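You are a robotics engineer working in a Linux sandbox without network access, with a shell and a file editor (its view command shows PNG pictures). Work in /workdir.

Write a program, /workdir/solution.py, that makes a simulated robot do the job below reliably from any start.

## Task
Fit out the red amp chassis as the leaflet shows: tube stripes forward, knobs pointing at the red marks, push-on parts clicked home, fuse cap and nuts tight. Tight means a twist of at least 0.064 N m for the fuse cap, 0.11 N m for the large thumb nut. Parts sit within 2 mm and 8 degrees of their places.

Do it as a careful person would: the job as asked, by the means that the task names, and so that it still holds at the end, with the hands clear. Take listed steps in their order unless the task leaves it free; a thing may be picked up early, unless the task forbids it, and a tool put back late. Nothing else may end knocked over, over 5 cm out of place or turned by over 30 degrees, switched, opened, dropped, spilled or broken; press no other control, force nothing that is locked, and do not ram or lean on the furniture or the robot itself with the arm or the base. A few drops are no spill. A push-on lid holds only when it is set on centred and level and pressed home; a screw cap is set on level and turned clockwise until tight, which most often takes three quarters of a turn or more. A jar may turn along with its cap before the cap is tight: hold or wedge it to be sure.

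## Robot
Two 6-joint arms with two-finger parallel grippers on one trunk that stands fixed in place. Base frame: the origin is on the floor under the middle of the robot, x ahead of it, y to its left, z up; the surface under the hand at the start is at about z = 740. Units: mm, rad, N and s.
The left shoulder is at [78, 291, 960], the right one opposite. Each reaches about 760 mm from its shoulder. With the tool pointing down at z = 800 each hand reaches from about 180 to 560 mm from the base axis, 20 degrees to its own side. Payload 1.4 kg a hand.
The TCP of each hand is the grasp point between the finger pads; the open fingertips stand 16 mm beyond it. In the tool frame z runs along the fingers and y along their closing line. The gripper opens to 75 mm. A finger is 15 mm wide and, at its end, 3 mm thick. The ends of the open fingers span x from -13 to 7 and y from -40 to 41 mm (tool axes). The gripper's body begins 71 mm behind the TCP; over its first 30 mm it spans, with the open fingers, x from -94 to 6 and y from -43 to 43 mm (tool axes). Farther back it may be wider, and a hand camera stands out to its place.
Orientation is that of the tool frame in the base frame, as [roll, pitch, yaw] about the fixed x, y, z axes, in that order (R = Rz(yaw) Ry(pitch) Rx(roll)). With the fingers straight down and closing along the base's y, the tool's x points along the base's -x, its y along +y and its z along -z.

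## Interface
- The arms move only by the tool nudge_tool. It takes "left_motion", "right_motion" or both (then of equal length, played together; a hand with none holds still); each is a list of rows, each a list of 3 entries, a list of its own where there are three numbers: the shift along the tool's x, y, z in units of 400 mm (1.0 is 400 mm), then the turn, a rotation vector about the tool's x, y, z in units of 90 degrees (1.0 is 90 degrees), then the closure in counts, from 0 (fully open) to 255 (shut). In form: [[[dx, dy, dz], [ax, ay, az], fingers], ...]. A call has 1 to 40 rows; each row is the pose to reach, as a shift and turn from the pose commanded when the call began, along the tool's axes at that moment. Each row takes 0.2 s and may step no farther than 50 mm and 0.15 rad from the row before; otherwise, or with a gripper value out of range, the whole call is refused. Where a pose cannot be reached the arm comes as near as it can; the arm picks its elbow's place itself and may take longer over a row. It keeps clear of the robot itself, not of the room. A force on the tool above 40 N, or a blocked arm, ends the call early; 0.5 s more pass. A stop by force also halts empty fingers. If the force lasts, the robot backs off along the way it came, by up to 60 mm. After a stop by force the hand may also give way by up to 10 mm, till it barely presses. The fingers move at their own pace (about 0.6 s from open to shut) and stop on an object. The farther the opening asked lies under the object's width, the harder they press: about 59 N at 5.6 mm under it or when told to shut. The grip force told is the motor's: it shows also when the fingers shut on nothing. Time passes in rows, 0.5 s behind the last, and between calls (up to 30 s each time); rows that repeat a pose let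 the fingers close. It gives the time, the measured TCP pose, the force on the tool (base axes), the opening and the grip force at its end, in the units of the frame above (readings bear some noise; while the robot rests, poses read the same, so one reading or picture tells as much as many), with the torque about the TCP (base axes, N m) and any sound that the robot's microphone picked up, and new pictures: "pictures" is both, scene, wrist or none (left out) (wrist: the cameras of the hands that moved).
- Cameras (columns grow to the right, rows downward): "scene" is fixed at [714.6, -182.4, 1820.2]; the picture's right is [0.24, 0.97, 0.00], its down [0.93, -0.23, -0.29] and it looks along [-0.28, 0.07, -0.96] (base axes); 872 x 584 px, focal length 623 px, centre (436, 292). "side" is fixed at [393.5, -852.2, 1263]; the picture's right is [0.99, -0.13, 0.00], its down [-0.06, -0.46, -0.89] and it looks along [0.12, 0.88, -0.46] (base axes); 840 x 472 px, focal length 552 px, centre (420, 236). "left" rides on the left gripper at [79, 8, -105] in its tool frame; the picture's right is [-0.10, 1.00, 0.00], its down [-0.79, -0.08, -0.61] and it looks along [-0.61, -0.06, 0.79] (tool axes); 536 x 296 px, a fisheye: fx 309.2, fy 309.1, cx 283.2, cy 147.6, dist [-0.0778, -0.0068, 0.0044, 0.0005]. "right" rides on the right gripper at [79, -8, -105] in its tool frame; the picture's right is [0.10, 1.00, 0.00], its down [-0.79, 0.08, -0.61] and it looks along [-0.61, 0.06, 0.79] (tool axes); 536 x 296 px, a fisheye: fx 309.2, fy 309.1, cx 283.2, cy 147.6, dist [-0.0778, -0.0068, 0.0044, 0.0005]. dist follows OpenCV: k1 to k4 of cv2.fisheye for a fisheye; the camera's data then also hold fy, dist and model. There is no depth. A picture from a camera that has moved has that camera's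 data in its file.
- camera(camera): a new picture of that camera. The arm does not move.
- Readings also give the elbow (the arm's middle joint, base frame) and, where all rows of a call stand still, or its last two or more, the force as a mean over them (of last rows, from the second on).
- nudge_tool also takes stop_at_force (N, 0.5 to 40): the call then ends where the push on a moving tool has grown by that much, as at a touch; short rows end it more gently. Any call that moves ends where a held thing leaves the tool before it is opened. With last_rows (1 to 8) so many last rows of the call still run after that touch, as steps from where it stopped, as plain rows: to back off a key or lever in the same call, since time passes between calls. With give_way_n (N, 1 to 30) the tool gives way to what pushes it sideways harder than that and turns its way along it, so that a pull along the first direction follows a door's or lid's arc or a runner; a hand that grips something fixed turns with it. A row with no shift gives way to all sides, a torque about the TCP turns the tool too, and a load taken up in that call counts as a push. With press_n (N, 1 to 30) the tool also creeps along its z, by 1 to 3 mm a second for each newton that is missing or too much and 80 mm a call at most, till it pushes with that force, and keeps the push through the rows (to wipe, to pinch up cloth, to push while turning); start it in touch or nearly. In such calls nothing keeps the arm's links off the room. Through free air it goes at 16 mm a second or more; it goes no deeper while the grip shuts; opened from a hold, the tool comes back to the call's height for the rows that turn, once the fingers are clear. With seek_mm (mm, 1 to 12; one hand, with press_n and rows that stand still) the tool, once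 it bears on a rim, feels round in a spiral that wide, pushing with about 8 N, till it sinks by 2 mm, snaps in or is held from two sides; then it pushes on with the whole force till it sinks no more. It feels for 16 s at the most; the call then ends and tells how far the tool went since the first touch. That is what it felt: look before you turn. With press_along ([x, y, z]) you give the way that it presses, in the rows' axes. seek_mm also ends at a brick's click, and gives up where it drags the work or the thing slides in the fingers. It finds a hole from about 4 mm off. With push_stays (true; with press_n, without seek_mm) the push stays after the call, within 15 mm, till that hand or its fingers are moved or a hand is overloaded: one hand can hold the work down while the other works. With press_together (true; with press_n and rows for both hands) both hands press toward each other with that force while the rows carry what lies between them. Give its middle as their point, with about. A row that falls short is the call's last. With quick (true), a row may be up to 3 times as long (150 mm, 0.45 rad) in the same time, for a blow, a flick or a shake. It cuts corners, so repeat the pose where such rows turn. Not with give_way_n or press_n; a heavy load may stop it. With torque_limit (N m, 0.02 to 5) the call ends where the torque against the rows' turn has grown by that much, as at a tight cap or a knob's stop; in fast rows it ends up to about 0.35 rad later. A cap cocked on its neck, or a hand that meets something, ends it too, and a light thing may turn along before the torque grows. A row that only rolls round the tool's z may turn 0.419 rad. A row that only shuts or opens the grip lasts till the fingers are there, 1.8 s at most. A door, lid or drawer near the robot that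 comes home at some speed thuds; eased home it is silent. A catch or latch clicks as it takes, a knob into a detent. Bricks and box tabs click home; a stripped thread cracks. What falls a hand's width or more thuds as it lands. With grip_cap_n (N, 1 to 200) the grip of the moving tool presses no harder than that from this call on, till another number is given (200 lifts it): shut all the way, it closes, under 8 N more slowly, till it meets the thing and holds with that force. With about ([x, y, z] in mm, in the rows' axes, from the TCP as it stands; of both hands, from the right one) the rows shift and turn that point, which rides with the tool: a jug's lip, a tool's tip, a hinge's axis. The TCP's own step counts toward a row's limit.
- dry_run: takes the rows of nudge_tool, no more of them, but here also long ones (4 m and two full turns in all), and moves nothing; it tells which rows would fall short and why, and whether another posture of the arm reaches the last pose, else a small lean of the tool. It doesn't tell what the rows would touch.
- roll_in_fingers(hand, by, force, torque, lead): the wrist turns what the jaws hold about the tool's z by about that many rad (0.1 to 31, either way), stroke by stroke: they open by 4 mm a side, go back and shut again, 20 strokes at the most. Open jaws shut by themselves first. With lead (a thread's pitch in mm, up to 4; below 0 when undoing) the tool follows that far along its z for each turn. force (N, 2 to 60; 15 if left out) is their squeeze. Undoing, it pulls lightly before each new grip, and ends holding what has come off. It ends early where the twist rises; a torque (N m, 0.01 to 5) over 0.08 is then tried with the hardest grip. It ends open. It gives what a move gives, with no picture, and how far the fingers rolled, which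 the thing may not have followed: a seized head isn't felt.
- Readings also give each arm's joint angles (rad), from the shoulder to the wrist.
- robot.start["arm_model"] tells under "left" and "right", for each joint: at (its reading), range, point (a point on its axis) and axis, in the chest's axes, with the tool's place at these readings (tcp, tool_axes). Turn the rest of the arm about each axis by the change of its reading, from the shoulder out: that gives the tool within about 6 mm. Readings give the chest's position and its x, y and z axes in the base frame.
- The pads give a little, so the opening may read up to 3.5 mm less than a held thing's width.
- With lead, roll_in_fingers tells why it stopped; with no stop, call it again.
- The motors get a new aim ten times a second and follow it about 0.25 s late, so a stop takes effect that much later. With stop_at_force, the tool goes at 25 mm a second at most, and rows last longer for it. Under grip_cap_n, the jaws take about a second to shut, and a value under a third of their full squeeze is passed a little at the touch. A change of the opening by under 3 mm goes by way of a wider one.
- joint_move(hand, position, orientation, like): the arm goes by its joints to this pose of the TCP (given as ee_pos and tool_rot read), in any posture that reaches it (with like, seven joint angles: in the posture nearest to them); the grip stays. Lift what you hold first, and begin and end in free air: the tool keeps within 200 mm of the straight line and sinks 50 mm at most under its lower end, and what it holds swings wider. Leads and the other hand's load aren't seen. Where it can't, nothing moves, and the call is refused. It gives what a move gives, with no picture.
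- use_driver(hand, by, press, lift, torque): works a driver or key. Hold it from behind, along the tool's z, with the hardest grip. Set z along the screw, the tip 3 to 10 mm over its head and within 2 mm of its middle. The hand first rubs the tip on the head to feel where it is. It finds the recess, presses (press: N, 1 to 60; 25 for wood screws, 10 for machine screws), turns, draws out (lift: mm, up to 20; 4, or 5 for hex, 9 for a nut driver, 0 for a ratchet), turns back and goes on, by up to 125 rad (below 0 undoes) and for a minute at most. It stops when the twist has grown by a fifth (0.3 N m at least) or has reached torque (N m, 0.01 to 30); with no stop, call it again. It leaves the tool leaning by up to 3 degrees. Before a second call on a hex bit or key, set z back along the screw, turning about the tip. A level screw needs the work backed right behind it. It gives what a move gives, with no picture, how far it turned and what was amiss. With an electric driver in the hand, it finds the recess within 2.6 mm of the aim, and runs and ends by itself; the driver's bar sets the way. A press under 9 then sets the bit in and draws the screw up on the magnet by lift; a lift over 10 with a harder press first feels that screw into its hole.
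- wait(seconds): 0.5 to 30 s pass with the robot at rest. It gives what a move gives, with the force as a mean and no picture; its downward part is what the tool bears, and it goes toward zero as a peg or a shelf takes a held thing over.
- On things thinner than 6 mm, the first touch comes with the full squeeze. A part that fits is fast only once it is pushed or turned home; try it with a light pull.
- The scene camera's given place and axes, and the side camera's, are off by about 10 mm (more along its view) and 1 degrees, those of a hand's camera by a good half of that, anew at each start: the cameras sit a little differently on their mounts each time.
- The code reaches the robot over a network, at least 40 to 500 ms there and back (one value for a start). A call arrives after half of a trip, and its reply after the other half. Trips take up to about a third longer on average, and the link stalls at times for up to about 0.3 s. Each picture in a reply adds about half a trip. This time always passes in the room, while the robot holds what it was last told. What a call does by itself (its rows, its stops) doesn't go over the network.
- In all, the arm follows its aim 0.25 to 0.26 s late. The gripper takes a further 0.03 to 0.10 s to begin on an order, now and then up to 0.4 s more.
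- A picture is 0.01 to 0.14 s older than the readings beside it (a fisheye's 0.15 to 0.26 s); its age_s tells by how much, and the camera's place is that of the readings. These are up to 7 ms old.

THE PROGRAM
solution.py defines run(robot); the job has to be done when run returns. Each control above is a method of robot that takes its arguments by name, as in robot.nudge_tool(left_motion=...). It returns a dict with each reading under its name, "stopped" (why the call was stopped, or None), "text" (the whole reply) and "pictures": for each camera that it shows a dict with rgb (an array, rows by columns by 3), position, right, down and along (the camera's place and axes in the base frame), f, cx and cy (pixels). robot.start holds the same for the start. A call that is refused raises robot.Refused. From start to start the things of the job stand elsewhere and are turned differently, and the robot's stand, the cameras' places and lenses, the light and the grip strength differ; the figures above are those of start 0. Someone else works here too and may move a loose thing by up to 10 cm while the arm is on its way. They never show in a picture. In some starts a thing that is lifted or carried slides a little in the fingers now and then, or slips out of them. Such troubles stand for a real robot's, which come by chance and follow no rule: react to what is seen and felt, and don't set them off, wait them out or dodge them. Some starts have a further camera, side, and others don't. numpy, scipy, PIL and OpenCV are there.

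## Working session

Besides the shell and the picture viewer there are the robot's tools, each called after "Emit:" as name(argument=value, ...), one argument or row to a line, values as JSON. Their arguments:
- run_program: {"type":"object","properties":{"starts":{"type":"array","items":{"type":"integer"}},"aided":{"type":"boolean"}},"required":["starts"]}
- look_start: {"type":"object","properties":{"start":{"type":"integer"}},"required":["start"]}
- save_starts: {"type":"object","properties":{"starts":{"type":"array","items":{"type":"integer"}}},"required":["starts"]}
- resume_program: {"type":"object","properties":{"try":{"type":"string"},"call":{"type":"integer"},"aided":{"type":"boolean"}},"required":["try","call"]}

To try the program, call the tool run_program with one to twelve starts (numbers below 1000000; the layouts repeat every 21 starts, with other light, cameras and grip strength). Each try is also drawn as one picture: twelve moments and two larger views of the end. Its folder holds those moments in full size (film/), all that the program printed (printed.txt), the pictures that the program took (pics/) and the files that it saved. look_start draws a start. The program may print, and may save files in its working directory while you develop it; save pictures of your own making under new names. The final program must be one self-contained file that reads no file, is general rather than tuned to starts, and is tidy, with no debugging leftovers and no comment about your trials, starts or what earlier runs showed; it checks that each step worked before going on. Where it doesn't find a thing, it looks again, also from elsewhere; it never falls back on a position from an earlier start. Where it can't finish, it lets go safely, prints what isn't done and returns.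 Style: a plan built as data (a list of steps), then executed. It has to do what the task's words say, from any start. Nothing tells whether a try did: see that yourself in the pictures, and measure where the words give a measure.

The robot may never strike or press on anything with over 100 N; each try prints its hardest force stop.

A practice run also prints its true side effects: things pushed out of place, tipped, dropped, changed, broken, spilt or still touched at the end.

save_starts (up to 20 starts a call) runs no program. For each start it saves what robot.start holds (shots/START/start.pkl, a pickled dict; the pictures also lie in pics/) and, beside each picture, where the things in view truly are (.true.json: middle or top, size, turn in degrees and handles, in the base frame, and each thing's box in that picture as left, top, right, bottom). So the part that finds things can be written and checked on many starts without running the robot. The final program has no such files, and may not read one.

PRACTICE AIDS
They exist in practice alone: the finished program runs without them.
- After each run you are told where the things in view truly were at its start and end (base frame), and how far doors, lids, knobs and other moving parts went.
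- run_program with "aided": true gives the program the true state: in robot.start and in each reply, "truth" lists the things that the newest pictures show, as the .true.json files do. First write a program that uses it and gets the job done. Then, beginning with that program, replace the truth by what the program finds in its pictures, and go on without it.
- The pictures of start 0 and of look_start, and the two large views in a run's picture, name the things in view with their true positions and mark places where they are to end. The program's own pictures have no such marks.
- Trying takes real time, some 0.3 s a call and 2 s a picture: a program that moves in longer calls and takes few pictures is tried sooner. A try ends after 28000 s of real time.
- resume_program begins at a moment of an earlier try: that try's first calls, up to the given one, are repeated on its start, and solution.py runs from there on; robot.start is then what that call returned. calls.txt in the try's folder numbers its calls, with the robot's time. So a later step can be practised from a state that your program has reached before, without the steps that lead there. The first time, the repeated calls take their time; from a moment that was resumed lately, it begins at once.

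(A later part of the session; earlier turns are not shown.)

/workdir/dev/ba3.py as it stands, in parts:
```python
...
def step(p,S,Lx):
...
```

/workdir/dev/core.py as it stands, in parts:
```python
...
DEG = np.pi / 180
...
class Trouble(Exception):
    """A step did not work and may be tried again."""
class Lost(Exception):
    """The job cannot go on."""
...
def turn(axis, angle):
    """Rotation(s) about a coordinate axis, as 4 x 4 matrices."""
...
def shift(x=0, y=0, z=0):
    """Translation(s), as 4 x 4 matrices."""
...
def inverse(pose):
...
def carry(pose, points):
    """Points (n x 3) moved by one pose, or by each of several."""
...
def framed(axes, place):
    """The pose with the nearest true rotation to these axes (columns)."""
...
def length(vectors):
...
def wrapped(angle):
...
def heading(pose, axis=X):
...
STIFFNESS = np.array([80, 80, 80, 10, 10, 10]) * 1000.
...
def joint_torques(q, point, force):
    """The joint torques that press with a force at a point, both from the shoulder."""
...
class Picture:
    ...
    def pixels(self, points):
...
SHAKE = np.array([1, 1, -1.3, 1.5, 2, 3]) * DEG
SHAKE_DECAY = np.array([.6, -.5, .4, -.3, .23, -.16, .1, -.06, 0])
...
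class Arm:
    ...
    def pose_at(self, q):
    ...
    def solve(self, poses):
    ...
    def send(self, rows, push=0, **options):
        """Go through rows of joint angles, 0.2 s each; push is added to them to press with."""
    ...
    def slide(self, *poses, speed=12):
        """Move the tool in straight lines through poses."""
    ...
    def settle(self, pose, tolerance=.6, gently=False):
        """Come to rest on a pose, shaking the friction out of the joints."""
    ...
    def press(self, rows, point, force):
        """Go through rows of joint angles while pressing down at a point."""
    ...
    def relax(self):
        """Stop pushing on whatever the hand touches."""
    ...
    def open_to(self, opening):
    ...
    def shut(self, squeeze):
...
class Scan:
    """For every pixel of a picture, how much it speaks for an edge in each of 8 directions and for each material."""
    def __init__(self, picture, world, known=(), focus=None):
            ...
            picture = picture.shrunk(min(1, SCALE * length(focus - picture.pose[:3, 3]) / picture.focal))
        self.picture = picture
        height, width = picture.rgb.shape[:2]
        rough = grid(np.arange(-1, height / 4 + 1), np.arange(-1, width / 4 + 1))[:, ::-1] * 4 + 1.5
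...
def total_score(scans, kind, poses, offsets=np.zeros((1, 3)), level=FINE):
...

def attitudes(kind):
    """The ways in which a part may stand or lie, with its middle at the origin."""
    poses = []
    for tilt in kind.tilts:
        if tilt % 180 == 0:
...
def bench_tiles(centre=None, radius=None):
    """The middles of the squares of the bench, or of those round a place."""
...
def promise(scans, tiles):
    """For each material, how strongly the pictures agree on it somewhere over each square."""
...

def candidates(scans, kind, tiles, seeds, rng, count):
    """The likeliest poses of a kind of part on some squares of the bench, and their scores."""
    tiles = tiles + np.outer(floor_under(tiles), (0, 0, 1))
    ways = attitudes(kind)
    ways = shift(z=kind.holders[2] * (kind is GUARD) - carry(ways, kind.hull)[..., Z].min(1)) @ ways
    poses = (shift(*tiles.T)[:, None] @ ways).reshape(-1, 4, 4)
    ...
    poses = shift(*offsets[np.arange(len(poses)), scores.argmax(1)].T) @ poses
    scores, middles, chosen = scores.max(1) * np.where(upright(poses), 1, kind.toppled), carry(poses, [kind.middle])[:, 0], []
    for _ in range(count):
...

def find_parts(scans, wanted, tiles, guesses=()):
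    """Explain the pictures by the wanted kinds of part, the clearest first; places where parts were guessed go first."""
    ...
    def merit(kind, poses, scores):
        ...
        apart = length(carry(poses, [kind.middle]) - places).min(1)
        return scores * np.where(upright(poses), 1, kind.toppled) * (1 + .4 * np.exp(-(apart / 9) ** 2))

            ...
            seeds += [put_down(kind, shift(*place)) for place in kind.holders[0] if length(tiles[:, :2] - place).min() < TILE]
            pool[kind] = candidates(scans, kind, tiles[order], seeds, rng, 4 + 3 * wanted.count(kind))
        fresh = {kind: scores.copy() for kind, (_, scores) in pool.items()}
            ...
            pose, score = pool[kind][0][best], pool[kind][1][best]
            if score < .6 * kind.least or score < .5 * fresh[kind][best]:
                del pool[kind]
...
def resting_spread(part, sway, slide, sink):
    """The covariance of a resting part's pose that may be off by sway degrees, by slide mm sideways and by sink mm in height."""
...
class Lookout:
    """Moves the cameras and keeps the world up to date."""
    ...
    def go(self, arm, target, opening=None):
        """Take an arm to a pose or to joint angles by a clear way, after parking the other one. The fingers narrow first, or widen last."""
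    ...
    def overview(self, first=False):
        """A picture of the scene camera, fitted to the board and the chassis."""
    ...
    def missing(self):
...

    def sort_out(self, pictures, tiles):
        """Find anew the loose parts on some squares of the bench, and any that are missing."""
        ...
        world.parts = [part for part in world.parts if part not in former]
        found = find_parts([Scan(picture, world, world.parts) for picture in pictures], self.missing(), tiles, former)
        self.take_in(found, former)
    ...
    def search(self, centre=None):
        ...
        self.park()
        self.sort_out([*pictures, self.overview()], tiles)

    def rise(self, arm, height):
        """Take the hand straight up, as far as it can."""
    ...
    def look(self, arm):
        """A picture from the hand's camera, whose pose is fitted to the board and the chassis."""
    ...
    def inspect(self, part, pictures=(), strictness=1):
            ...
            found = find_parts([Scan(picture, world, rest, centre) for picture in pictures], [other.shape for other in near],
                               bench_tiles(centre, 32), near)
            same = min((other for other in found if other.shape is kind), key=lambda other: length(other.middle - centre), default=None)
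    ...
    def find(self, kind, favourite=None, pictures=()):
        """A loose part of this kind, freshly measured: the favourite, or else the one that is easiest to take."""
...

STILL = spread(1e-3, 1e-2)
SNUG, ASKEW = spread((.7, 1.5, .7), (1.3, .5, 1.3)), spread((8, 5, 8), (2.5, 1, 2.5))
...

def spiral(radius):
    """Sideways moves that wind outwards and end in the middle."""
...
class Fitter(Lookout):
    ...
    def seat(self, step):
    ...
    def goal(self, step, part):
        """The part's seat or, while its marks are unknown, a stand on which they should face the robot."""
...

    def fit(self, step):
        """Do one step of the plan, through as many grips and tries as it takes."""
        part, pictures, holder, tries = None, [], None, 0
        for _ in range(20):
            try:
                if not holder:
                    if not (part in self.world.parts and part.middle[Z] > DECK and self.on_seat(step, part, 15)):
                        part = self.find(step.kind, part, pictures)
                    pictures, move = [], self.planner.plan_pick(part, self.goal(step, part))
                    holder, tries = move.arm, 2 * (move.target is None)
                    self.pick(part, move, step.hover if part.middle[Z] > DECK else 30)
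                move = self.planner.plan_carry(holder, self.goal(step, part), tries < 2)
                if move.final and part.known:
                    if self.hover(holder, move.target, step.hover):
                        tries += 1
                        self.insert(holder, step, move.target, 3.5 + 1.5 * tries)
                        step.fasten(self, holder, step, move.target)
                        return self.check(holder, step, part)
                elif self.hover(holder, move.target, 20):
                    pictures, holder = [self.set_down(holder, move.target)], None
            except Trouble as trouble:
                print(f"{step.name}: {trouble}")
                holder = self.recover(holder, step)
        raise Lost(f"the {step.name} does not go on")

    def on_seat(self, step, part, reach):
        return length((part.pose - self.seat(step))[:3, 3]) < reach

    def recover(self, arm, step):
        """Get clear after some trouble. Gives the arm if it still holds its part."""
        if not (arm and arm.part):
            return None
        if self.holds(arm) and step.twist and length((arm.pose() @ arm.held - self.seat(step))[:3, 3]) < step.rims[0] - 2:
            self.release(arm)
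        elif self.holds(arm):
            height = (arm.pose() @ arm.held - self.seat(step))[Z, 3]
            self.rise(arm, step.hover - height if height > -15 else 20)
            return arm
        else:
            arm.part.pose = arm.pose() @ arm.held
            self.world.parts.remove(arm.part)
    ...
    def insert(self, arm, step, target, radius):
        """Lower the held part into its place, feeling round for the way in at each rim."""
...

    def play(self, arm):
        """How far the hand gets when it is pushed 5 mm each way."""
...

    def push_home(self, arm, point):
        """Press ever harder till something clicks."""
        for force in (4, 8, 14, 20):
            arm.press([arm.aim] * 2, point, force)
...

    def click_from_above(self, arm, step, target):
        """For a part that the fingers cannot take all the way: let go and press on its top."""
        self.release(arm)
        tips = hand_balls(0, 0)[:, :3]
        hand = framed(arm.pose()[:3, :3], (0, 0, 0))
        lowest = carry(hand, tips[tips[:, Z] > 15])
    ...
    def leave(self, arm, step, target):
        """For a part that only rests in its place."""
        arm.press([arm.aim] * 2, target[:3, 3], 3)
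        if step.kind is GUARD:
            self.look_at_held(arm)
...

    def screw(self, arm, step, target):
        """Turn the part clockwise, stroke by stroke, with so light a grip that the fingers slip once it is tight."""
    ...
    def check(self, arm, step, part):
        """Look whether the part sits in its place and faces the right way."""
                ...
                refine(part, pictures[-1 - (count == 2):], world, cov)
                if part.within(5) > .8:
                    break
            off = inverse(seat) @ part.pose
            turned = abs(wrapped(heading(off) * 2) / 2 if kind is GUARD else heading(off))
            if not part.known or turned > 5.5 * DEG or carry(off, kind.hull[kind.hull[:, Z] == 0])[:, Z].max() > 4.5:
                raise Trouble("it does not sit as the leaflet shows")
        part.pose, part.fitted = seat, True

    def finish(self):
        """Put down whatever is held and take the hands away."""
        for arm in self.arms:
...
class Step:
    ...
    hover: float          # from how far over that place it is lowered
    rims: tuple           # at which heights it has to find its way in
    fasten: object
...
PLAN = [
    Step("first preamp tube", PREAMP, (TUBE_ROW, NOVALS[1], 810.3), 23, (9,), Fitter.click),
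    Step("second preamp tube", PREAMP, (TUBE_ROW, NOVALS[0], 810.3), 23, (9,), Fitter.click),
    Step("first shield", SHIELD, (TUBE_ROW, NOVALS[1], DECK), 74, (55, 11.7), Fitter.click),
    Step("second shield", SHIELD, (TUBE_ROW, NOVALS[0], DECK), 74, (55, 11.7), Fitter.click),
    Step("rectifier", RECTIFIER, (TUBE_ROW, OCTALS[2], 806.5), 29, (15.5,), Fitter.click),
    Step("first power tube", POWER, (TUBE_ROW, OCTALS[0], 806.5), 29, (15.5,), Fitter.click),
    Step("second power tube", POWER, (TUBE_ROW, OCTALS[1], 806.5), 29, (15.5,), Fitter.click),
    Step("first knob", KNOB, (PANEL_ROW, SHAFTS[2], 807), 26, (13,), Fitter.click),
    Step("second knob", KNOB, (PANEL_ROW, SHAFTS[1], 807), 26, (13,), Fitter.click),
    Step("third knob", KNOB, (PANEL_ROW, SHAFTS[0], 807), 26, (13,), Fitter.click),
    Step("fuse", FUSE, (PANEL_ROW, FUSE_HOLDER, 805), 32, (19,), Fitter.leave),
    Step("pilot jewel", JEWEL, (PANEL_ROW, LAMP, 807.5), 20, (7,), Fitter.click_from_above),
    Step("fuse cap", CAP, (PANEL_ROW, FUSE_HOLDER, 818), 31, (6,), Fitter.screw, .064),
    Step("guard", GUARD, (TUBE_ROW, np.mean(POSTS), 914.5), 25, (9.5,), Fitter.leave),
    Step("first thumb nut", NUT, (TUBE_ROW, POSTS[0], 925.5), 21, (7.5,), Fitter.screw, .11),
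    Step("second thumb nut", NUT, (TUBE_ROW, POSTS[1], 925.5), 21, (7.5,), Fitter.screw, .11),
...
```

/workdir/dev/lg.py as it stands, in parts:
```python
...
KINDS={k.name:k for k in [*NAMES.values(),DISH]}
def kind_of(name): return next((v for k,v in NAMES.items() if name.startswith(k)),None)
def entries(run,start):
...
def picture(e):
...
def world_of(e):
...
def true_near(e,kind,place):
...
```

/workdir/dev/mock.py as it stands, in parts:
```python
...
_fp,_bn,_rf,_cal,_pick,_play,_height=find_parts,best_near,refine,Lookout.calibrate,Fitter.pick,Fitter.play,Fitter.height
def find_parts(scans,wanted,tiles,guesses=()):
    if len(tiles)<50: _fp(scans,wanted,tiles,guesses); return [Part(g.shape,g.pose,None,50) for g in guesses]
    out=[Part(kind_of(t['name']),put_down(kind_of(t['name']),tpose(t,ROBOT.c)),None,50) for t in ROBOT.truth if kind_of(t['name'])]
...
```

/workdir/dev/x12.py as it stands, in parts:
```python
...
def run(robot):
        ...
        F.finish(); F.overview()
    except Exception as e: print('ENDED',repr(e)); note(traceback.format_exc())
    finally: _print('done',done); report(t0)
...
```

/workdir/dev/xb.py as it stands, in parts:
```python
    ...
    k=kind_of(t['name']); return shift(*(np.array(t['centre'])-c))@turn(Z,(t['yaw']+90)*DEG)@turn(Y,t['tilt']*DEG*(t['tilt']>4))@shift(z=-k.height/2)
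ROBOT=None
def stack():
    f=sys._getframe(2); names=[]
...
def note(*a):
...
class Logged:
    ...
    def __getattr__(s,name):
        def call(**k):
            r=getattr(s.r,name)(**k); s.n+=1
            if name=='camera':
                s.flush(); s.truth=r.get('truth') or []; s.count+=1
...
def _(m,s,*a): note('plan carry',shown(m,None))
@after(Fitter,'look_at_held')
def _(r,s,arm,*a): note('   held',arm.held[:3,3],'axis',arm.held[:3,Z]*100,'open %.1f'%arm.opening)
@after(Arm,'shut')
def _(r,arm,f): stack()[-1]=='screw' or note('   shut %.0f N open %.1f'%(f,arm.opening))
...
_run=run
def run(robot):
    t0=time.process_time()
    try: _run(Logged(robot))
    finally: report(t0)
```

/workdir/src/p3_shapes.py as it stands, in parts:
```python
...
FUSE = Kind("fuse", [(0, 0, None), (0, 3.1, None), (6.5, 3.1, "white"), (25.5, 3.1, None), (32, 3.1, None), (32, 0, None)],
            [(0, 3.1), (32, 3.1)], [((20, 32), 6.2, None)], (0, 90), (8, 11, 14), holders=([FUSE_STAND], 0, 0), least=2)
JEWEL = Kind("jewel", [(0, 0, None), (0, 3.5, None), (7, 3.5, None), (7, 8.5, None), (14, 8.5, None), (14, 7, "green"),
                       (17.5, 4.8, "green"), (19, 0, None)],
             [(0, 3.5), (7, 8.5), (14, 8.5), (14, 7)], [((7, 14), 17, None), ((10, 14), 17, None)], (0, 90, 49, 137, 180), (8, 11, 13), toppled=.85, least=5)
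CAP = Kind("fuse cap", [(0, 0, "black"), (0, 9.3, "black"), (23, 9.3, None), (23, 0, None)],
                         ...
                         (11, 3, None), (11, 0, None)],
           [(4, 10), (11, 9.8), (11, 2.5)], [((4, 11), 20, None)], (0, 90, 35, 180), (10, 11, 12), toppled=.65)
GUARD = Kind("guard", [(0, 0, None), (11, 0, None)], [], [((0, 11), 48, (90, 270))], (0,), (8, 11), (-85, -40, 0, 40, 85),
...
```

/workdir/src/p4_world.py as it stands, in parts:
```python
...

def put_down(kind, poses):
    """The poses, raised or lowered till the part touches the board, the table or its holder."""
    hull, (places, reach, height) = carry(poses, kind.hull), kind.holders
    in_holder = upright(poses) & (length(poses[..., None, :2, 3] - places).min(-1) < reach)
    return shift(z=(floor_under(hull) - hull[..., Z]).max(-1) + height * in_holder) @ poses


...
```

```bash
cd /workdir && PYTHONPATH=tools python3 - <<'E'
from ed import *
sub('p3','(8, 11, 13), toppled=.85, least=5)','(8, 11, 13), holders=([JEWEL_RING], 6, 0), toppled=.85, least=5)')
sub('p3','(10, 11, 12), toppled=.65)','(10, 11, 12), holders=(NUT_PINS, 6, 0), toppled=.65)')
sub('p3','holders=([FUSE_STAND], 0, 0)','holders=([FUSE_STAND], 6, 0)')
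sub('p4','''def put_down(kind, poses):
    """The poses, raised or lowered till the part touches the board, the table or its holder."""
    hull, (places, reach, height) = carry(poses, kind.hull), kind.holders
    in_holder = upright(poses) & (length(poses[..., None, :2, 3] - places).min(-1) < reach)
    return shift(z=(floor_under(hull) - hull[..., Z]).max(-1) + height * in_holder) @ poses
''','''def in_holder(kind, poses):
    places, reach, _ = kind.holders
    return upright(poses) & (length(poses[..., None, :2, 3] - places).min(-1) < reach)


def put_down(kind, poses):
    """The poses, raised or lowered till the part touches the board, the table or its holder."""
    hull = carry(poses, kind.hull)
    return shift(z=(floor_under(hull) - hull[..., Z]).max(-1) + kind.holders[2] * in_holder(kind, poses)) @ poses
''')
sub('p7','''def attitudes(kind):
    """The ways in which a part may stand or lie, with its middle at the origin."""
    poses = []
''','''def attitudes(kind, leaning):
    """The ways in which a part may stand or lie, or a small one lean, with its middle at the origin."""
    poses = [framed(axes, (0, 0, 0)) for axes in Rotation.random(400, 0).as_matrix() if leaning and kind.extent < 35 and abs(axes[Z, Z]) < .98]
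''')
sub('p7','''def candidates(scans, kind, tiles, seeds, rng, count):''','''def plausibility(kind, poses, fixtures):
    """How much the evidence for each pose counts: less if it is toppled, and nothing inside a fixture."""
    inside = fixtures.distance(carry(poses, [kind.middle])[:, 0] - (0, 0, 4)) < -1
    return np.where(upright(poses), 1, kind.toppled) * (in_holder(kind, poses) | ~inside)


def candidates(scans, kind, ways, tiles, seeds, rng, count):''')
sub('p7','''    ways = attitudes(kind)
''','')
sub('p7','''scores.max(1) * np.where(upright(poses), 1, kind.toppled), carry''','''scores.max(1) * plausibility(kind, poses, scans[0].fixtures), carry''')
sub('p7','''def find_parts(scans, wanted, tiles, guesses=()):''','''def find_parts(scans, wanted, tiles, guesses, leaning):''')
sub('p7','''return scores * np.where(upright(poses), 1, kind.toppled) * (1 +''','''return scores * plausibility(kind, poses, scans[0].fixtures) * (1 +''')
sub('p7','''candidates(scans, kind, tiles[order], seeds''','''candidates(scans, kind, attitudes(kind, leaning), tiles[order], seeds''')
sub('p7','''if score < .6 * kind.least or score''','''if min(score, 2 * merits[kind][best]) < .6 * kind.least or score''')
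sub('p7','''        self.picture = picture
''','''        self.picture, self.fixtures = picture, Solids([world.board, world.chassis])
''')
sub('p8','def sort_out(self, pictures, tiles):','def sort_out(self, pictures, tiles, leaning=False):')
sub('p8','self.missing(), tiles, former)','self.missing(), tiles, former, leaning)')
sub('p8','self.sort_out([*pictures, self.overview()], tiles)','self.sort_out([*pictures, self.overview()], tiles, True)')
sub('p8','bench_tiles(centre, 32), near)','bench_tiles(centre, 32), near, count > 2)')
sub('dev/mock.py','''def find_parts(scans,wanted,tiles,guesses=()):
    if len(tiles)<50: _fp(scans,wanted,tiles,guesses);''','''def find_parts(scans,wanted,tiles,guesses,leaning):
    if len(tiles)<50: _fp(scans,wanted,tiles,guesses,leaning);''')
E
python3 tools/build.py; grep -n -i "knob" runs/015_start107/trace.txt | grep -E "inspected|sorted" | cut -c1-260 | head -12; grep -n "inspected" runs/015_start111/trace.txt | cut -c1-200 | head -8
```

```text
28:  60  126s sorted; missing [] guard[-166.    -0.3  766.5] t0 y180 328; dish[  94.3 -415.2  770.2] t0 y90 178; power tube[  95.5 -299.   791.5] t0 y-7 137; fuse cap[ -99.5 -234.7  760.5] t0 y-11 88; thumb nut[-137.6 -257.7  754.5] t0 y32 83; thumb nut[-178. 
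33:  65  172s inspected knob[-135.2  235.2  759. ] t0 y-25 -> knob[-134.6  234.9  759.3] t0 y-23 | true-est [ 1.6 -0.9 -0.3] t0 y-25 score 28
64:  96  238s inspected knob[-93.6 321.5 759. ] t0 y7 -> knob[-92.4 318.5 759.2] t0 y0 | true-est [ 0.4  3.5 -0.2] t0 y0 score 17
96: 131  314s inspected knob[  45.  -309.3  759. ] t180 y-14 -> knob[  84.2 -304.   764.8] t106 y-46 | true-est [-150.2  294.    52.2] t0 y0 score 9
104: 142  345s inspected knob[  84.2 -304.   764.8] t106 y-46 -> None
111: 156  370s sorted; missing [] guard[-166.    -0.3  766.5] t0 y180 328; fuse cap[ -99.5 -234.7  760.5] t0 y-11 88; thumb nut[-137.6 -257.7  754.5] t0 y32 83; thumb nut[-178.  -162.   754.5] t0 y-41 73; rectifier[ -78.8 -350.4  767.1] t83 y88 66; shield[-171
115: 162  394s inspected knob[ -23.6 -314.7  760.3] t94 y67 -> None
123: 177  427s sorted; missing [] guard[-166.    -0.3  766.5] t0 y180 328; thumb nut[-178.  -162.   754.5] t0 y-41 73; shield[-171.8  155.5  782. ] t0 y-5 59; preamp tube[ 36.5 336.2 777. ] t0 y-10 40; preamp tube[ -6.5 272.2 777. ] t0 y7 31; shield[-102.6  37
127: 183  451s inspected knob[ -24.2 -303.5  759.7] t96 y-67 -> None
147: 223  534s sorted; missing [] guard[-166.     0.4  766.5] t0 y0 218; rectifier[ -78.8 -348.6  766.7] t77 y90 113; dish[  94.7 -415.6  770.2] t0 y-2 98; thumb nut[-137.  -258.   754.5] t0 y14 61; thumb nut[-178.1 -162.8  754.5] t0 y-31 55; shield[-171.4  15
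151: 229  578s inspected knob[-226.   245.1  750. ] t0 y-95 -> None
157: 240  601s sorted; missing ['knob'] guard[-166.     0.4  766.5] t0 y0 218; rectifier[ -78.8 -348.6  766.7] t77 y90 113; dish[  94.7 -415.6  770.2] t0 y-2 98; thumb nut[-137.  -258.   754.5] t0 y14 61; thumb nut[-178.1 -162.8  754.5] t0 y-31 55; power tube[
33:  65  186s inspected fuse[ -24.4 -234.8  765. ] t0 y-56 -> fuse[ -24.6 -235.1  765.4] t0 y-70 | true-est [-0.4  0.1 -0.4] t0 y0 score 5
83: 114  295s inspected fuse[-144.  -494.1  756. ] t0 y0 -> None
93: 131  338s inspected fuse[-255.3 -483.4  743.1] t90 y89 -> None
103: 149  380s inspected fuse[-255.3 -543.2  743.1] t90 y89 -> None
127: 196  518s inspected fuse[ 171.5 -420.8  743.1] t90 y-178 -> None
137: 215  563s inspected fuse[ 259.8 -374.3  743.1] t90 y-3 -> None
162: 262  686s inspected fuse[ -41.3 -318.   752.1] t90 y-95 -> fuse[ -40.8 -321.   751.7] t90 y-91 | true-est [-104.2 -171.     4.3] t0 y70 score 2
170: 272  707s inspected fuse[ -40.8 -321.   751.7] t90 y-91 -> None
```

```bash
cd /workdir && cat > dev/t8.py <<'E'
"""t8.py RUN START [first last leaning]: replay sort_out on logged pictures"""
from lg import *
import time,resource
run,start=sys.argv[1:3]; E=[]
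for e in entries(run,start):
    if len(sys.argv)>3:
        if e['i']>int(sys.argv[4]): break
        if e['i']>=int(sys.argv[3]) and 'M' in e: E.append(e)
    else:
        if not e['tag'].startswith('begin'): break
        if 'M' in e: E.append(e)
last=[e for e in E if 'parts' in e][-1]; w=world_of(last); w.parts=[p for p in w.parts if p.fitted]
kinds=[s.kind for s in PLAN]+[DISH]
for p in w.parts: kinds.remove(p.shape)
P=[picture(e) for e in E]; t0=time.process_time()
found=find_parts([Scan(p,w,w.parts) for p in P],kinds,bench_tiles(),[],len(sys.argv)>5)
T={}
for e in E:
    for t in e['truth']:
        if kind_of(t['name']): T[t['name'],*np.round(np.array(t['centre'])/15)]=t
s=''
for p in found:
    kinds.remove(p.shape)
    if p.shape is DISH: continue
    c=[t for t in T.values() if kind_of(t['name']) is p.shape]
    t=min(c,key=lambda t:length(np.array(t['centre'])-last['c']-p.middle),default=None)
    d=length(np.array(t['centre'])-last['c']-p.middle) if t else 99
    if d>5 or p.score<1.5*p.shape.least or abs(tilt_of(p.pose)/DEG-t['tilt'])>10: s+=f" | {p.shape.name} {p.middle.round()} s{p.score:.0f} d{d:.0f} t{tilt_of(p.pose)/DEG:.0f}/{t and t['tilt']}"
print(start,len(P),'pics %.0fs %dMB'%(time.process_time()-t0,resource.getrusage(0).ru_maxrss/1000),'missing',[k.name for k in kinds],s)
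E
cd dev; for s in 105 106 107 108; do python3 t8.py 15 $s; done & for s in 111 112 123 124; do python3 t8.py 15 $s; done; wait; python3 t8.py 15 107 0 17 1; grep -n "pic" ../runs/015_start107/trace.txt | sed -n 18,22p | cut -c1-90; python3 ../tools/truth.py 2 | grep -i knob
```

```text
105 27 pics 40s 412MB missing []  | thumb nut [-153. -235.  754.] s103 d71 t0/0 | thumb nut [-220. -215.  750.] s19 d6 t0/0
111 27 pics 43s 417MB missing [] 
106 27 pics 47s 416MB missing ['preamp tube']  | thumb nut [-160. -260.  754.] s70 d39 t0/0 | shield [  83. -461.  761.] s11 d700 t76/0
112 27 pics 59s 416MB missing ['shield']  | knob [  4. 233. 759.] s8 d153 t0/0
107 27 pics 38s 416MB missing []  | knob [-222.  247.  754.] s21 d2 t41/29
123 27 pics 36s 399MB missing []  | thumb nut [-141. -239.  754.] s74 d106 t0/0
108 27 pics 34s 417MB missing []  | thumb nut [-129. -267.  754.] s83 d126 t0/0
124 27 pics 36s 414MB missing [] 
107 16 pics 37s 325MB missing []  | thumb nut [-136. -258.  754.] s30 d104 t0/0 | power tube [ -24. -266.  765.] s16 d2 t92/92 | jewel [  97. -217.  759.] s10 d1 t21/0 | fuse [ -25. -235.  765.] s2 d0 t0/0
18:  42   91s   pic 19 right begin/calibrate moved 0.3deg 1.8mm chassis [ 0.3 -0.2] 0.0
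19:  44   98s   pic 20 right begin/explore moved 0.5deg 2.4mm chassis [ 0.3 -0.2] 0.0
20:  46  102s   pic 21 right begin/explore moved 0.3deg 1.1mm chassis [ 0.3 -0.2] 0.0
21:  48  106s   pic 22 right begin/explore moved 0.3deg 2.8mm chassis [ 0.3 -0.3] 0.0
22:  50  109s   pic 23 right begin/explore moved 0.3deg 0.6mm chassis [ 0.3 -0.3] 0.0
   pointer knob   377 179 759 yaw -115 tilt 0 
   pointer knob   287 190 753 yaw 173 tilt 29 
   pointer knob   418 267 759 yaw -90 tilt 0 
```

```bash
cd /workdir && for s in 106 112; do grep "sorted" runs/015_start$s/trace.txt | head -1 | tr ';' '\n' | grep -E "missing|shield|preamp|knob" | cut -c1-70; done; python3 - <<'E'
import sys; sys.path.insert(0,'dev')
from lg import *
for s in 106,112:
    e=next(entries(15,s))
    for e in entries(15,s):
        if e['cam']=='scene': break
    print(s,[(t['name'][:8],(np.array(t['centre'])-e['c']).round().tolist(),t['tilt']) for t in e['truth'] if kind_of(t['name']) in (SHIELD,PREAMP,KNOB)])
E
```

```text
 missing ['preamp tube'] guard[-166.2    0.8  766.5] t0 y0 330
 knob[-126.   227.2  759. ] t0 y110 87
 shield[-186.   184.3  782. ] t0 y10 83
 preamp tube[  2.3 372.3 768. ] t0 y6 62
 knob[-173.   379.4  750. ] t0 y-22 55
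 knob[-193.   252.5  759. ] t0 y-116 48
 shield[  83.1 -461.4  760.9] t76 y1 11
 missing ['shield'] rectifier[ -54.  -418.7  758.8] t87 y-44 256
 shield[-76.5 399.2 773. ] t0 y-5 74
 preamp tube[ 26.3 357.  777. ] t0 y-6 47
 knob[-148.6  230.9  759. ] t0 y-65 45
 preamp tube[  6.1 237.2 777. ] t0 y-7 36
 knob[-232.7  271.5  751.4] t84 y168 23
 knob[ -19.2 -304.6  759. ] t180 y160 19
106 [('small pr', [69.0, 262.0, 760.0], 90), ('tube shi', [-101.0, 394.0, 754.0], 90), ('small pr', [3.0, 372.0, 768.0], 0), ('tube shi', [-186.0, 184.0, 782.0], 0), ('pointer ', [-127.0, 229.0, 759.0], 0), ('pointer ', [-194.0, 251.0, 759.0], 0), ('pointer ', [-171.0, 379.0, 750.0], 0)]
112 [('small pr', [6.0, 238.0, 777.0], 0), ('tube shi', [144.0, 197.0, 754.0], 90), ('small pr', [26.0, 357.0, 777.0], 0), ('tube shi', [-77.0, 400.0, 773.0], 0), ('pointer ', [-232.0, 205.0, 750.0], 0), ('pointer ', [-148.0, 229.0, 759.0], 0), ('pointer ', [-234.0, 274.0, 751.0], 90)]
```

```bash
cd /workdir && cat > dev/t9.py <<'E'
"""t9.py RUN START name x y [first last]: scores at the true place of a part, with crops"""
from lg import *
run,start,name,x,y=sys.argv[1:6]; kind=KINDS[name]; E=[]
for e in entries(run,start):
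    if len(sys.argv)>6:
        if e['i']>int(sys.argv[7]): break
        if e['i']<int(sys.argv[6]): continue
    elif not e['tag'].startswith('begin'): break
    if 'M' in e: E.append(e)
last=[e for e in E if 'parts' in e][-1]; w=world_of(last); w.parts=[p for p in w.parts if p.fitted]
place=np.array([float(x),float(y),760]); t=min((t for t in (true_near(e,kind,place) for e in E) if t),key=lambda t:length(np.array(t['centre'])-last['c']-place)); m=np.array(t['centre'])-last['c']
P=[picture(e) for e in E]; S=[Scan(p,w,w.parts) for p in P]; tiles=bench_tiles(m,20); allt=bench_tiles()
pr=promise(S,allt)[kind.materials].max(0); rank=(-pr).argsort().argsort(); print('tile ranks',sorted(rank[length(allt[:,:2]-m[:2])<40]))
poses,scores=candidates(S,kind,attitudes(kind,False),tiles,[],np.random.default_rng(0),4); b=scores.argmax(); print(m,t['tilt'],'best',scores.round(),carry(poses[b],[kind.middle])[0],tilt_of(poses[b])/DEG)
ims=[];lab=[]
for e,p,s in zip(E,P,S):
    c=p.pixels(m[None])[0]
    if (c>0).all() and (c<p.size).all() and carry(inverse(p.pose),[m])[0,2]>0:
        ims.append(cv2.getRectSubPix(p.rgb,(110,110),tuple(map(float,c)))); lab.append('%d %.0f'%(e['i'],total_score([s],kind,poses[b:b+1])[0,0]))
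sheet(ims[:12],sys.argv[0][:2]+'_%s_%s.png'%(start,name[:3]),6,1.6,lab)
E
cd dev; (python3 t9.py 15 106 "preamp tube" 69 262; python3 t9.py 15 106 shield -101 394) > /tmp/a.txt & python3 t9.py 15 112 shield 144 197; python3 t9.py 15 112 knob -232 205; wait; cat /tmp/a.txt; cd ..; python3 - <<'E'
import cv2,numpy as np
ims=[cv2.imread('/workdir/v/t9_%s.png'%n)[:176] for n in ('106_pre','106_shi','112_shi','112_kno')]
cv2.imwrite('/workdir/v/p.png',np.vstack(ims))
E
```

```text
tile ranks [np.int64(19), np.int64(67), np.int64(69), np.int64(71), np.int64(77), np.int64(87)]
[144. 197. 754.] 90 best [  6.   4. -20.  -7. -16.] [142.1 195.1 757.9] 81.22021444759261
tile ranks [np.int64(10), np.int64(217), np.int64(218), np.int64(275), np.int64(426)]
[-232.  205.  750.] 0 best [  3. -10.  -2.  -5. -19.] [-229.9  207.4  750. ] 0.0
tile ranks [np.int64(30), np.int64(36), np.int64(56), np.int64(79)]
[ 69. 262. 760.] 90 best [ -8. -20. -22. -27. -38.] [ 69.7 259.8 760. ] 93.02556972540674
tile ranks [np.int64(14), np.int64(18), np.int64(20), np.int64(50), np.int64(62)]
[-101.  394.  754.] 90 best [  1.  35. -18. -20. -44.] [-101.4  393.3  753.9] 90.7551640448432
```

View /workdir/v/p.png

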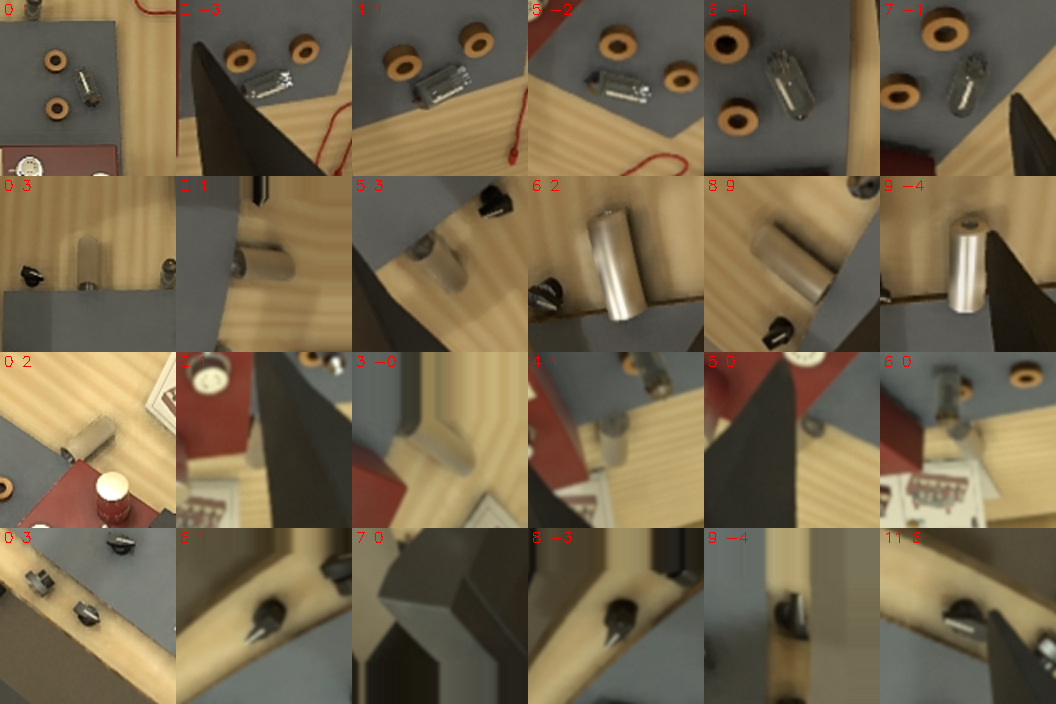

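```bash
cd /workdir && PYTHONPATH=tools python3 - <<'E'
from ed import *
between('p9','STILL = spread','def spiral','''PATIENCE = 1500          # seconds for one step


''')
between('p9','    def fit(self, step):','    def play(self, arm):','''    def fit(self, step):
        """Do one step of the plan, through as many grips and tries as it takes."""
        part, pictures, holder, tries, begun = None, [], None, 0, self.clock
        for _ in range(25):
            if self.clock > begun + PATIENCE:
                break
            try:
                if not holder:
                    if not (part in self.world.parts and self.over_seat(step, part.pose)):
                        part = self.find(step.kind, part, pictures)
                    pictures, move = [], self.planner.plan_pick(part, self.goal(step, part))
                    holder, tries = move.arm, 2 * (move.target is None)
                    self.pick(part, move, step.hover if self.over_seat(step, part.pose) else 30)
                move = self.planner.plan_carry(holder, self.goal(step, part), tries < 2)
                if move.final and part.known:
                    tries += 1
                    self.hover(holder, move.target, step.hover)
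                    self.insert(holder, step, move.target, 3.5 + 1.5 * tries)
                    step.fasten(self, holder, step, move.target)
                    return self.check(holder, step, part)
                self.hover(holder, move.target, 20)
                pictures, holder = [self.set_down(holder, move.target)], None
            except Trouble as trouble:
                print(f"{step.name}: {trouble}")
                holder = self.recover(holder, step)
        raise Lost(f"the {step.name} does not go on")

    @property
    def clock(self):
        return max(arm.reading["time_s"] for arm in self.arms)

    def over_seat(self, step, pose):
        """Whether a part at this pose would rest on its seat."""
        off = (pose - self.seat(step))[:3, 3]
        return length(off[:2]) < 6 and -8 < off[Z] < step.rims[0][0] + 2

    def recover(self, arm, step):
        """Get clear after some trouble. Gives the arm if it still holds its part."""
        if not (arm and arm.part):
            return None
        part, pose = arm.part, arm.pose() @ arm.held
        if self.holds(arm):
            height = (pose - self.seat(step))[Z, 3]
            self.rise(arm, step.hover - height if height > -15 else 20)
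            return arm
        part.pose, arm.part = pose, None
        if not self.over_seat(step, pose):
            self.world.parts.remove(part)
        self.let_go(arm, part)
        return None

    # -- taking and putting down

    @staticmethod
    def holds(arm):
        return arm.opening > min(.55 * arm.width, arm.width - 4.5)

    def pick(self, part, move, lift):
        arm, kind = move.arm, part.shape
        self.go(arm, self.planner.standoff(arm, part.pose @ move.grasp, move.width + move.room), move.width + move.room + 1)
        picture, others = self.look(arm), [other for other in self.world.parts if other is not part]
        cov = resting_spread(part, 1.5, 1.2, .7)
        pose, score = best_near([Scan(picture, self.world, others, part.middle)], kind, part.pose, cov)
        if score < .15 * kind.least and not part.missed:
            part.missed.append(np.eye(4))
            raise Trouble("it is no longer where it was")
        part.pose = pose
        refine(part, [picture], self.world, cov)
        hand, arm.width = part.pose @ move.grasp, move.width
        arm.slide(hand)
        arm.settle(hand, .8, gently=True)
        arm.shut(kind.squeeze)
        if self.holds(arm) and arm.opening < move.width + 3:
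            arm.part, arm.held, arm.taken = part, squared(kind, inverse(arm.pose()) @ part.pose), part.pose
            arm.width = min(move.width, arm.opening + 2)
            part.doubt(2 if upright(part.pose) else 6)
            self.rise(arm, lift)
            if (arm.pose_at(arm.aim) - arm.pose())[Z, 3] < 12:
                return
            arm.relax()
            arm.part = None
        part.missed.append(hand)
        self.let_go(arm, part)
        raise Trouble("it did not come up in the fingers")

    def hover(self, arm, target, height):
        """Bring the held part over a target, and look where the hand has got to."""
        self.go(arm, shift(z=height) @ target @ inverse(arm.held))
        if not self.holds(arm):
            raise Trouble("it has slipped out of the fingers")
        self.look(arm)

    def set_down(self, arm, target):
        """Stand or lay the held part on the bench. Gives a picture of it there."""
        part, hand = arm.part, target @ inverse(arm.held)
        arm.slide(shift(z=7) @ hand)
        arm.settle(shift(z=6) @ hand, 1)
        arm.slide(shift(z=-4) @ hand, speed=3)
        self.release(arm)
        part.pose, part.missed = put_down(part.shape, shift(*(part.pose - target)[:2, 3]) @ target), []
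        part.doubt(2 if upright(target) else 10)
        return self.look(arm)

    def release(self, arm):
        arm.relax()
        part, arm.part.pose, arm.part = arm.part, arm.pose() @ arm.held, None
        self.let_go(arm, part)

    def let_go(self, arm, part):
        opening = self.planner.widest(arm, part, max(arm.width, arm.opening))
        arm.open_to(opening)
        arm.slide(self.planner.standoff(arm, arm.pose(), opening))

    # -- fitting

    def height(self, arm, step):
        """How far the held part's underside still is over its seat."""
        hull = step.kind.hull
        return carry(arm.pose() @ arm.held, hull[hull[:, Z] == 0])[:, Z].max() - step.place[Z]

    def insert(self, arm, step, target, radius):
        """Lower the held part into its place, feeling round for the way in at each rim."""
        hand, arm.clicked = target @ inverse(arm.held), False
        for rim, inside in step.rims:
            arm.slide(shift(z=rim + 5) @ hand)
            arm.settle(shift(z=rim + 3.5) @ hand)
            arm.slide(shift(z=rim - 5) @ hand, speed=3)
            for wider in (0, 1.5, -1.5):
                arm.send(arm.solve(spiral(radius + wider) @ shift(z=rim - 5) @ hand))
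                arm.slide(shift(z=max(rim - 12, -3)) @ hand, speed=3)
                if arm.clicked or self.height(arm, step) < inside:
                    break
            else:
                if step.kind.hole and rim > step.kind.middle[Z]:
                    arm.part.odds = arm.part.odds - (3, 0)
                raise Trouble("it does not find its way in")

''')
between('p9','    def click_from_above','        tips = hand_balls','''    def click_from_above(self, arm, step, target):
        """For a part that the fingers may not take all the way: if need be, let go and press on its top."""
        self.push_home(arm, target[:3, 3], (4, 8))
        self.release(arm)
''')
sub('p9','''    def push_home(self, arm, point):
        """Press ever harder till something clicks."""
        for force in (4, 8, 14, 20):''','''    def push_home(self, arm, point, forces=(4, 8, 14, 20, 25)):
        """Press ever harder till something clicks."""
        for force in forces:''')
between('p9','''        arm.press([arm.aim] * 2, target[:3, 3], 3)
        if step.kind is GUARD''','    def screw','''        self.release(arm)

''')
sub('p9','''                if part.within(5) > .8:
                    break
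            off = inverse(seat) @ part.pose
            turned = abs(wrapped(heading(off) * 2) / 2 if kind is GUARD else heading(off))
            if not part.known or turned > 5.5 * DEG or carry(off, kind.hull[kind.hull[:, Z] == 0])[:, Z].max() > 4.5:
                raise Trouble("it does not sit as the leaflet shows")
''','''                off = inverse(seat) @ part.pose
                turned = abs(wrapped(heading(off) * 2) / 2 if kind is GUARD else heading(off))
                seated = carry(off, kind.hull[kind.hull[:, Z] == 0])[:, Z].max() < 4.5
                if part.within(5) > .8 and turned < 5 * DEG and seated:
                    break
            if not (part.known and turned < 7 * DEG and seated):
                raise Trouble("it does not sit as the leaflet shows")
''')
sub('p9','''    rims: tuple           # at which heights it has to find its way in''','''    rims: list            # the heights at which it has to find its way in, each with the one under which it is in''')
for a,b in (('23, (9,)','23, [(9, 5)]'),('74, (55, 11.7)','74, [(55, 51), (11.7, 7.5)]'),('29, (15.5,)','29, [(15.5, 11.5)]'),('26, (13,)','26, [(13, 9)]'),
 ('32, (19,)','32, [(19, 13)]'),('20, (7,)','20, [(7, 4.3)]'),('31, (6,)','31, [(6, 7)]'),('25, (9.5,)','25, [(9.5, 5.5)]'),('21, (7.5,)','21, [(7.5, 8.5)]')): sub('p9',a,b,0)
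# harness
between('dev/xb.py',"@after(Fitter,'look_at_held')","@after(Arm,'shut')","""@after(Fitter,'hover')
def _(r,s,arm,*a): note('   held',versus(arm.part),'open %.1f'%arm.opening)
""")
sub('dev/xb.py',"""            r=getattr(s.r,name)(**k); s.n+=1
""","""            if s.last['time_s']>CAP_S: raise Overtime()
            r=getattr(s.r,name)(**k); s.n+=1
""")
sub('dev/xb.py',"ROBOT=None\n","ROBOT=None; CAP_S=3600\nclass Overtime(BaseException): pass\n")
sub('dev/xb.py',"""    try: _run(Logged(robot))
""","""    try: _run(Logged(robot))
    except Overtime: _print('OVERTIME')
""")
sub('dev/x12.py',"    except Exception as e: print('ENDED'","    except (Exception,Overtime) as e: print('ENDED'")
E
cat > dev/x13.py <<'E'
# screw experiments
def screw(self, arm, step, target):
    kind, grasp, height = step.kind, inverse(arm.held), self.height(arm, step)
    angles = np.arange(-40, 41) * 5 * DEG
    costs = self.planner.pose_costs(arm, target @ turn(Z, angles) @ grasp, arm.width, arm.part, 8)
    free = costs < costs[37:41].min() + 4
    first = angles[40 + np.cumprod(free[41:]).sum()]
    last = angles[40 - max(np.cumprod(free[39::-1]).sum(), 4)]
    first = min(first, last + 170 * DEG); last = max(last, first - 170 * DEG)
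    note('span %.0f %.0f'%(first/DEG,last/DEG))
    def at(angle,up=0): return shift(z=height+up) @ target @ turn(Z, angle) @ grasp
    def sweep(start, end, step=.125): return arm.solve(at(np.linspace(start, end, int(abs(end - start) / step) + 2)))
    def safe(f,*a,**k):
        try: f(*a,**k); return False
        except Trouble as t: note('stopped',str(t)[:80]); return True
    def pull(angle):
        safe(arm.send,[arm.solve(at(angle))]*2); z0=arm.pose()[Z,3]
        safe(arm.send,[arm.solve(at(angle,u)) for u in (3,6,9,9)]); rise=arm.pose()[Z,3]-z0
        note('PULL at %.0f rise %.1f'%(angle/DEG,rise),'F',arm.reading[arm.hand+'_ft_force'],'open %.1f'%arm.opening); return rise
    def light(angle):
        safe(arm.send,[arm.solve(at(angle,1.5))]*2); note('light play %.1f'%self.play(arm))
    arm.shut(25); light(0)
    for a in (0,25,60,110,170):
        a=max(-a*DEG,last)
        if a: rows=sweep(0,a); safe(arm.press,[*rows,rows[-1]],target[:3,3],3); self.height(arm,step)
        if pull(a)<4.5: break
        if a: arm.send(arm.solve(at(np.linspace(a,0,25),10)))
        self.insert(arm,step,target,4)
    safe(arm.send,[arm.solve(at(a,u)) for u in (6,3,0)]); light(a)
    angle=a; T=[]; limit=startno()%2
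    for n in range(30):
        arm.shut(18); rows=sweep(angle,last)
        root=inverse(arm.local@arm.root()); rows=np.array([*rows,rows[-1]])
        push=joint_torques(rows,carry(root,[target[:3,3]])[0],root[:3,:3]@(0,0,-3))/STIFFNESS
        stopped=safe(arm.send,rows,push,**(dict(torque_limit=step.twist*.7) if limit else {}))
        T.append(arm.reading[arm.hand+'_wrist_torque'][Z]); reached=heading(inverse(target)@arm.pose()@arm.held)
        note('STROKE',n,'T %.3f'%T[-1],'reached %.0f'%(reached/DEG),'z %.1f'%arm.pose()[Z,3],'open %.1f'%arm.opening)
        if n==1: pull(reached); safe(arm.send,[arm.solve(at(reached,u)) for u in (6,3,0)])
        height=max(height-.8*(angle-reached)/(2*np.pi),0); angle=first
        arm.open_to(arm.width+8)
        safe(arm.send,np.vstack([sweep(reached,first),sweep(first,first)[0]+SHAKE_DECAY[3:,None]*SHAKE]))
        if n>3 and (min(T[-2:])-np.median(T[:4])>.45*step.twist or (limit and stopped and T[-1]-np.median(T[:4])>.3*step.twist)): break
    mid=np.clip(0,last+25*DEG,first); safe(arm.send,sweep(first,mid))
    for f in (0,10,15,20,25,30,40,50,60):
        if f: arm.shut(f)
        out=[]
        for a,b in ((0,10),(10,20)):
            rows=sweep(mid-a*DEG,mid-b*DEG,.04); safe(arm.send,[*rows,rows[-1],rows[-1]]); out.append(arm.reading[arm.hand+'_wrist_torque'][Z])
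        note('SQUEEZE',f,'T',out,'lag %.1f'%((heading(inverse(target)@arm.pose()@arm.held)-mid)/DEG+20),'open %.1f grip %.0f'%(arm.opening,arm.reading[arm.hand+'_finger_force']))
        arm.open_to(arm.width+8); safe(arm.send,np.vstack([sweep(mid-20*DEG,mid),sweep(mid,mid)[0]+SHAKE_DECAY[3:,None]*SHAKE]))
    arm.shut(15); pull(mid); safe(arm.send,[arm.solve(at(mid,u)) for u in (6,3,0)])
    self.release(arm)
for s_ in PLAN:
    if s_.twist: s_.fasten=screw
CAP_S=1150
E
cat > dev/s1.py <<'E'
SUBSETS={126:[13,14],127:[13,15,12],130:[10,11,12],131:[10,11,12],134:[4,5,6],135:[0,1,2,3],137:[7,8,9,11],140:[4,5,6]}
E
python3 tools/build.py dev/xb.py dev/x12.py dev/x13.py dev/s1.py; (python3 dev/mock.py 126 "[10,11,12,13,14]" 2>&1 | tail -8) & python3 dev/mock.py 134 "[4,0,2,7]" 2>&1 | tail -8; wait; grep -h -A8 -E "Traceback|LOGGER" /tmp/m_start126/trace.txt /tmp/m_start134/trace.txt | head -30; cat dev/dd.py
```

```text
ENDED Overtime()
done [10, 11, 12, 13]
cpu 154 s, 61 pictures, 441 calls, 1152 s, 335 MB
done [4, 0, 2, 7]
cpu 183 s, 66 pictures, 211 calls, 474 s, 333 MB
 441 1152s Traceback (most recent call last):
  File "/workdir/solution.py", line 2466, in run
    try: F.fit(step); done.append(k); note('fitted')
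         ~~~~~^^^^^^
  File "/workdir/solution.py", line 2069, in fit
    step.fasten(self, holder, step, move.target)
    ~~~~~~~~~~~^^^^^^^^^^^^^^^^^^^^^^^^^^^^^^^^^
  File "/workdir/solution.py", line 2504, in screw
    self.insert(arm,step,target,4)
from dv import *
NAMES={'small pre':PREAMP,'black power':POWER,'brown rect':RECTIFIER,'tube shield':SHIELD,'pointer':KNOB,'ceramic':FUSE,'green pilot':JEWEL,'fuse cap':CAP,'large thumb':NUT,'tube guard':GUARD}
def kind_of(name): return next((v for k,v in NAMES.items() if name.startswith(k)),None)
def load(run):
    L=pickle.load(open(f'/workdir/runs/{run}/log.pkl','rb')); out=[]
    for i,e in enumerate(L):
        p=Picture(e['pic']); p.e=e; p.i=i; p.tag=e['tag']
        if 'M' in e: p.assume(e['M'],spread(.25,1.2))
        out.append(p)
    return out
def alltruth(pics):
    T={}
    for p in pics:
        for t in p.e['truth']:
            if kind_of(t['name']) and not any(n==t['name'] and length(np.subtract(c,t['centre']))<5 for n,c in T): T[t['name'],tuple(t['centre'])]=t
    return list(T.values())
def patch(p,point,mm=70,px=280,label='',gain=1.3,dots=None):
    u=p.pixels(point); k=px/(mm*p.focal/length(point-p.pose[:3,3])); f=-1 if p.fisheye else 1
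    A=np.array([[f*k,0,px/2-f*k*u[0]],[0,f*k,px/2-f*k*u[1]]])
    im=cv2.warpAffine(np.clip(p.rgb[:,:,::-1]*gain,0,255).astype(np.uint8),A,(px,px),flags=cv2.INTER_CUBIC)
    if dots is not None:
        for x in dots@A[:,:2].T+A[:,2]:
            if np.abs(x).max()<5000: cv2.circle(im,(int(x[0]*16),int(x[1]*16)),13,(0,255,0),-1,cv2.LINE_AA,4)
    cv2.putText(im,label,(2,11),0,.4,(0,255,255),1); return im
def world_of(P,standing=True):
    w=World(); e=next(p.e for p in P if 'c' in p.e); c=e['c']; w.c=c; w.base=w.trunk.pose=shift(*-c)
    t=next(t for p in P for t in p.e['truth'] if t['name']=='amp chassis'); w.chassis.pose=shift(*(np.r_[t['centre'][:2],0]-c))@turn(Z,(t['yaw']+90)*DEG); w.chassis.cov=spread((1e-3,1e-3,.3),(.5,.5,1e-2))
    for t in alltruth(P):
        k=kind_of(t['name'])
        if standing and t['tilt']<3:
            pose=shift(*np.array(t['centre'])-c)@turn(Z,(t['yaw']+90)*DEG)@shift(-2*(k is KNOB),0,-k.height/2+.5*(k.height%2))
            w.parts.append(Part(k,pose,spread((.01,.01,.5),(.4,.4,.3))))
    return w
def cover(p):
    if not p.fisheye: return
    a=Arm.__new__(Arm); a.hand=p.e['cam']; a.reading=p.e['read']; a.errors=np.zeros(15); a.finger_mount=p.e['mount']; a.cover_fingers(p)
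    p.read=backward(shift(*-SHOULDER[a.hand])@p.told@inverse(CAMERA[a.hand]))
```

```bash
cd /workdir && cat > dev/s1.py <<'E'
SUBSETS={126:[13,14],127:[13,15,12],130:[10,11,12],131:[10,11,12],134:[4,5,6],135:[0,1,2,3],137:[7,8,9,11],140:[4,5,6],136:[],138:[],139:[],141:[]}
if SUBSETS.get(startno())==[]: Lookout.sort_out=lambda *a:None
E
python3 tools/build.py dev/xb.py dev/x12.py dev/x13.py dev/s1.py
```

```text
(no output)
```

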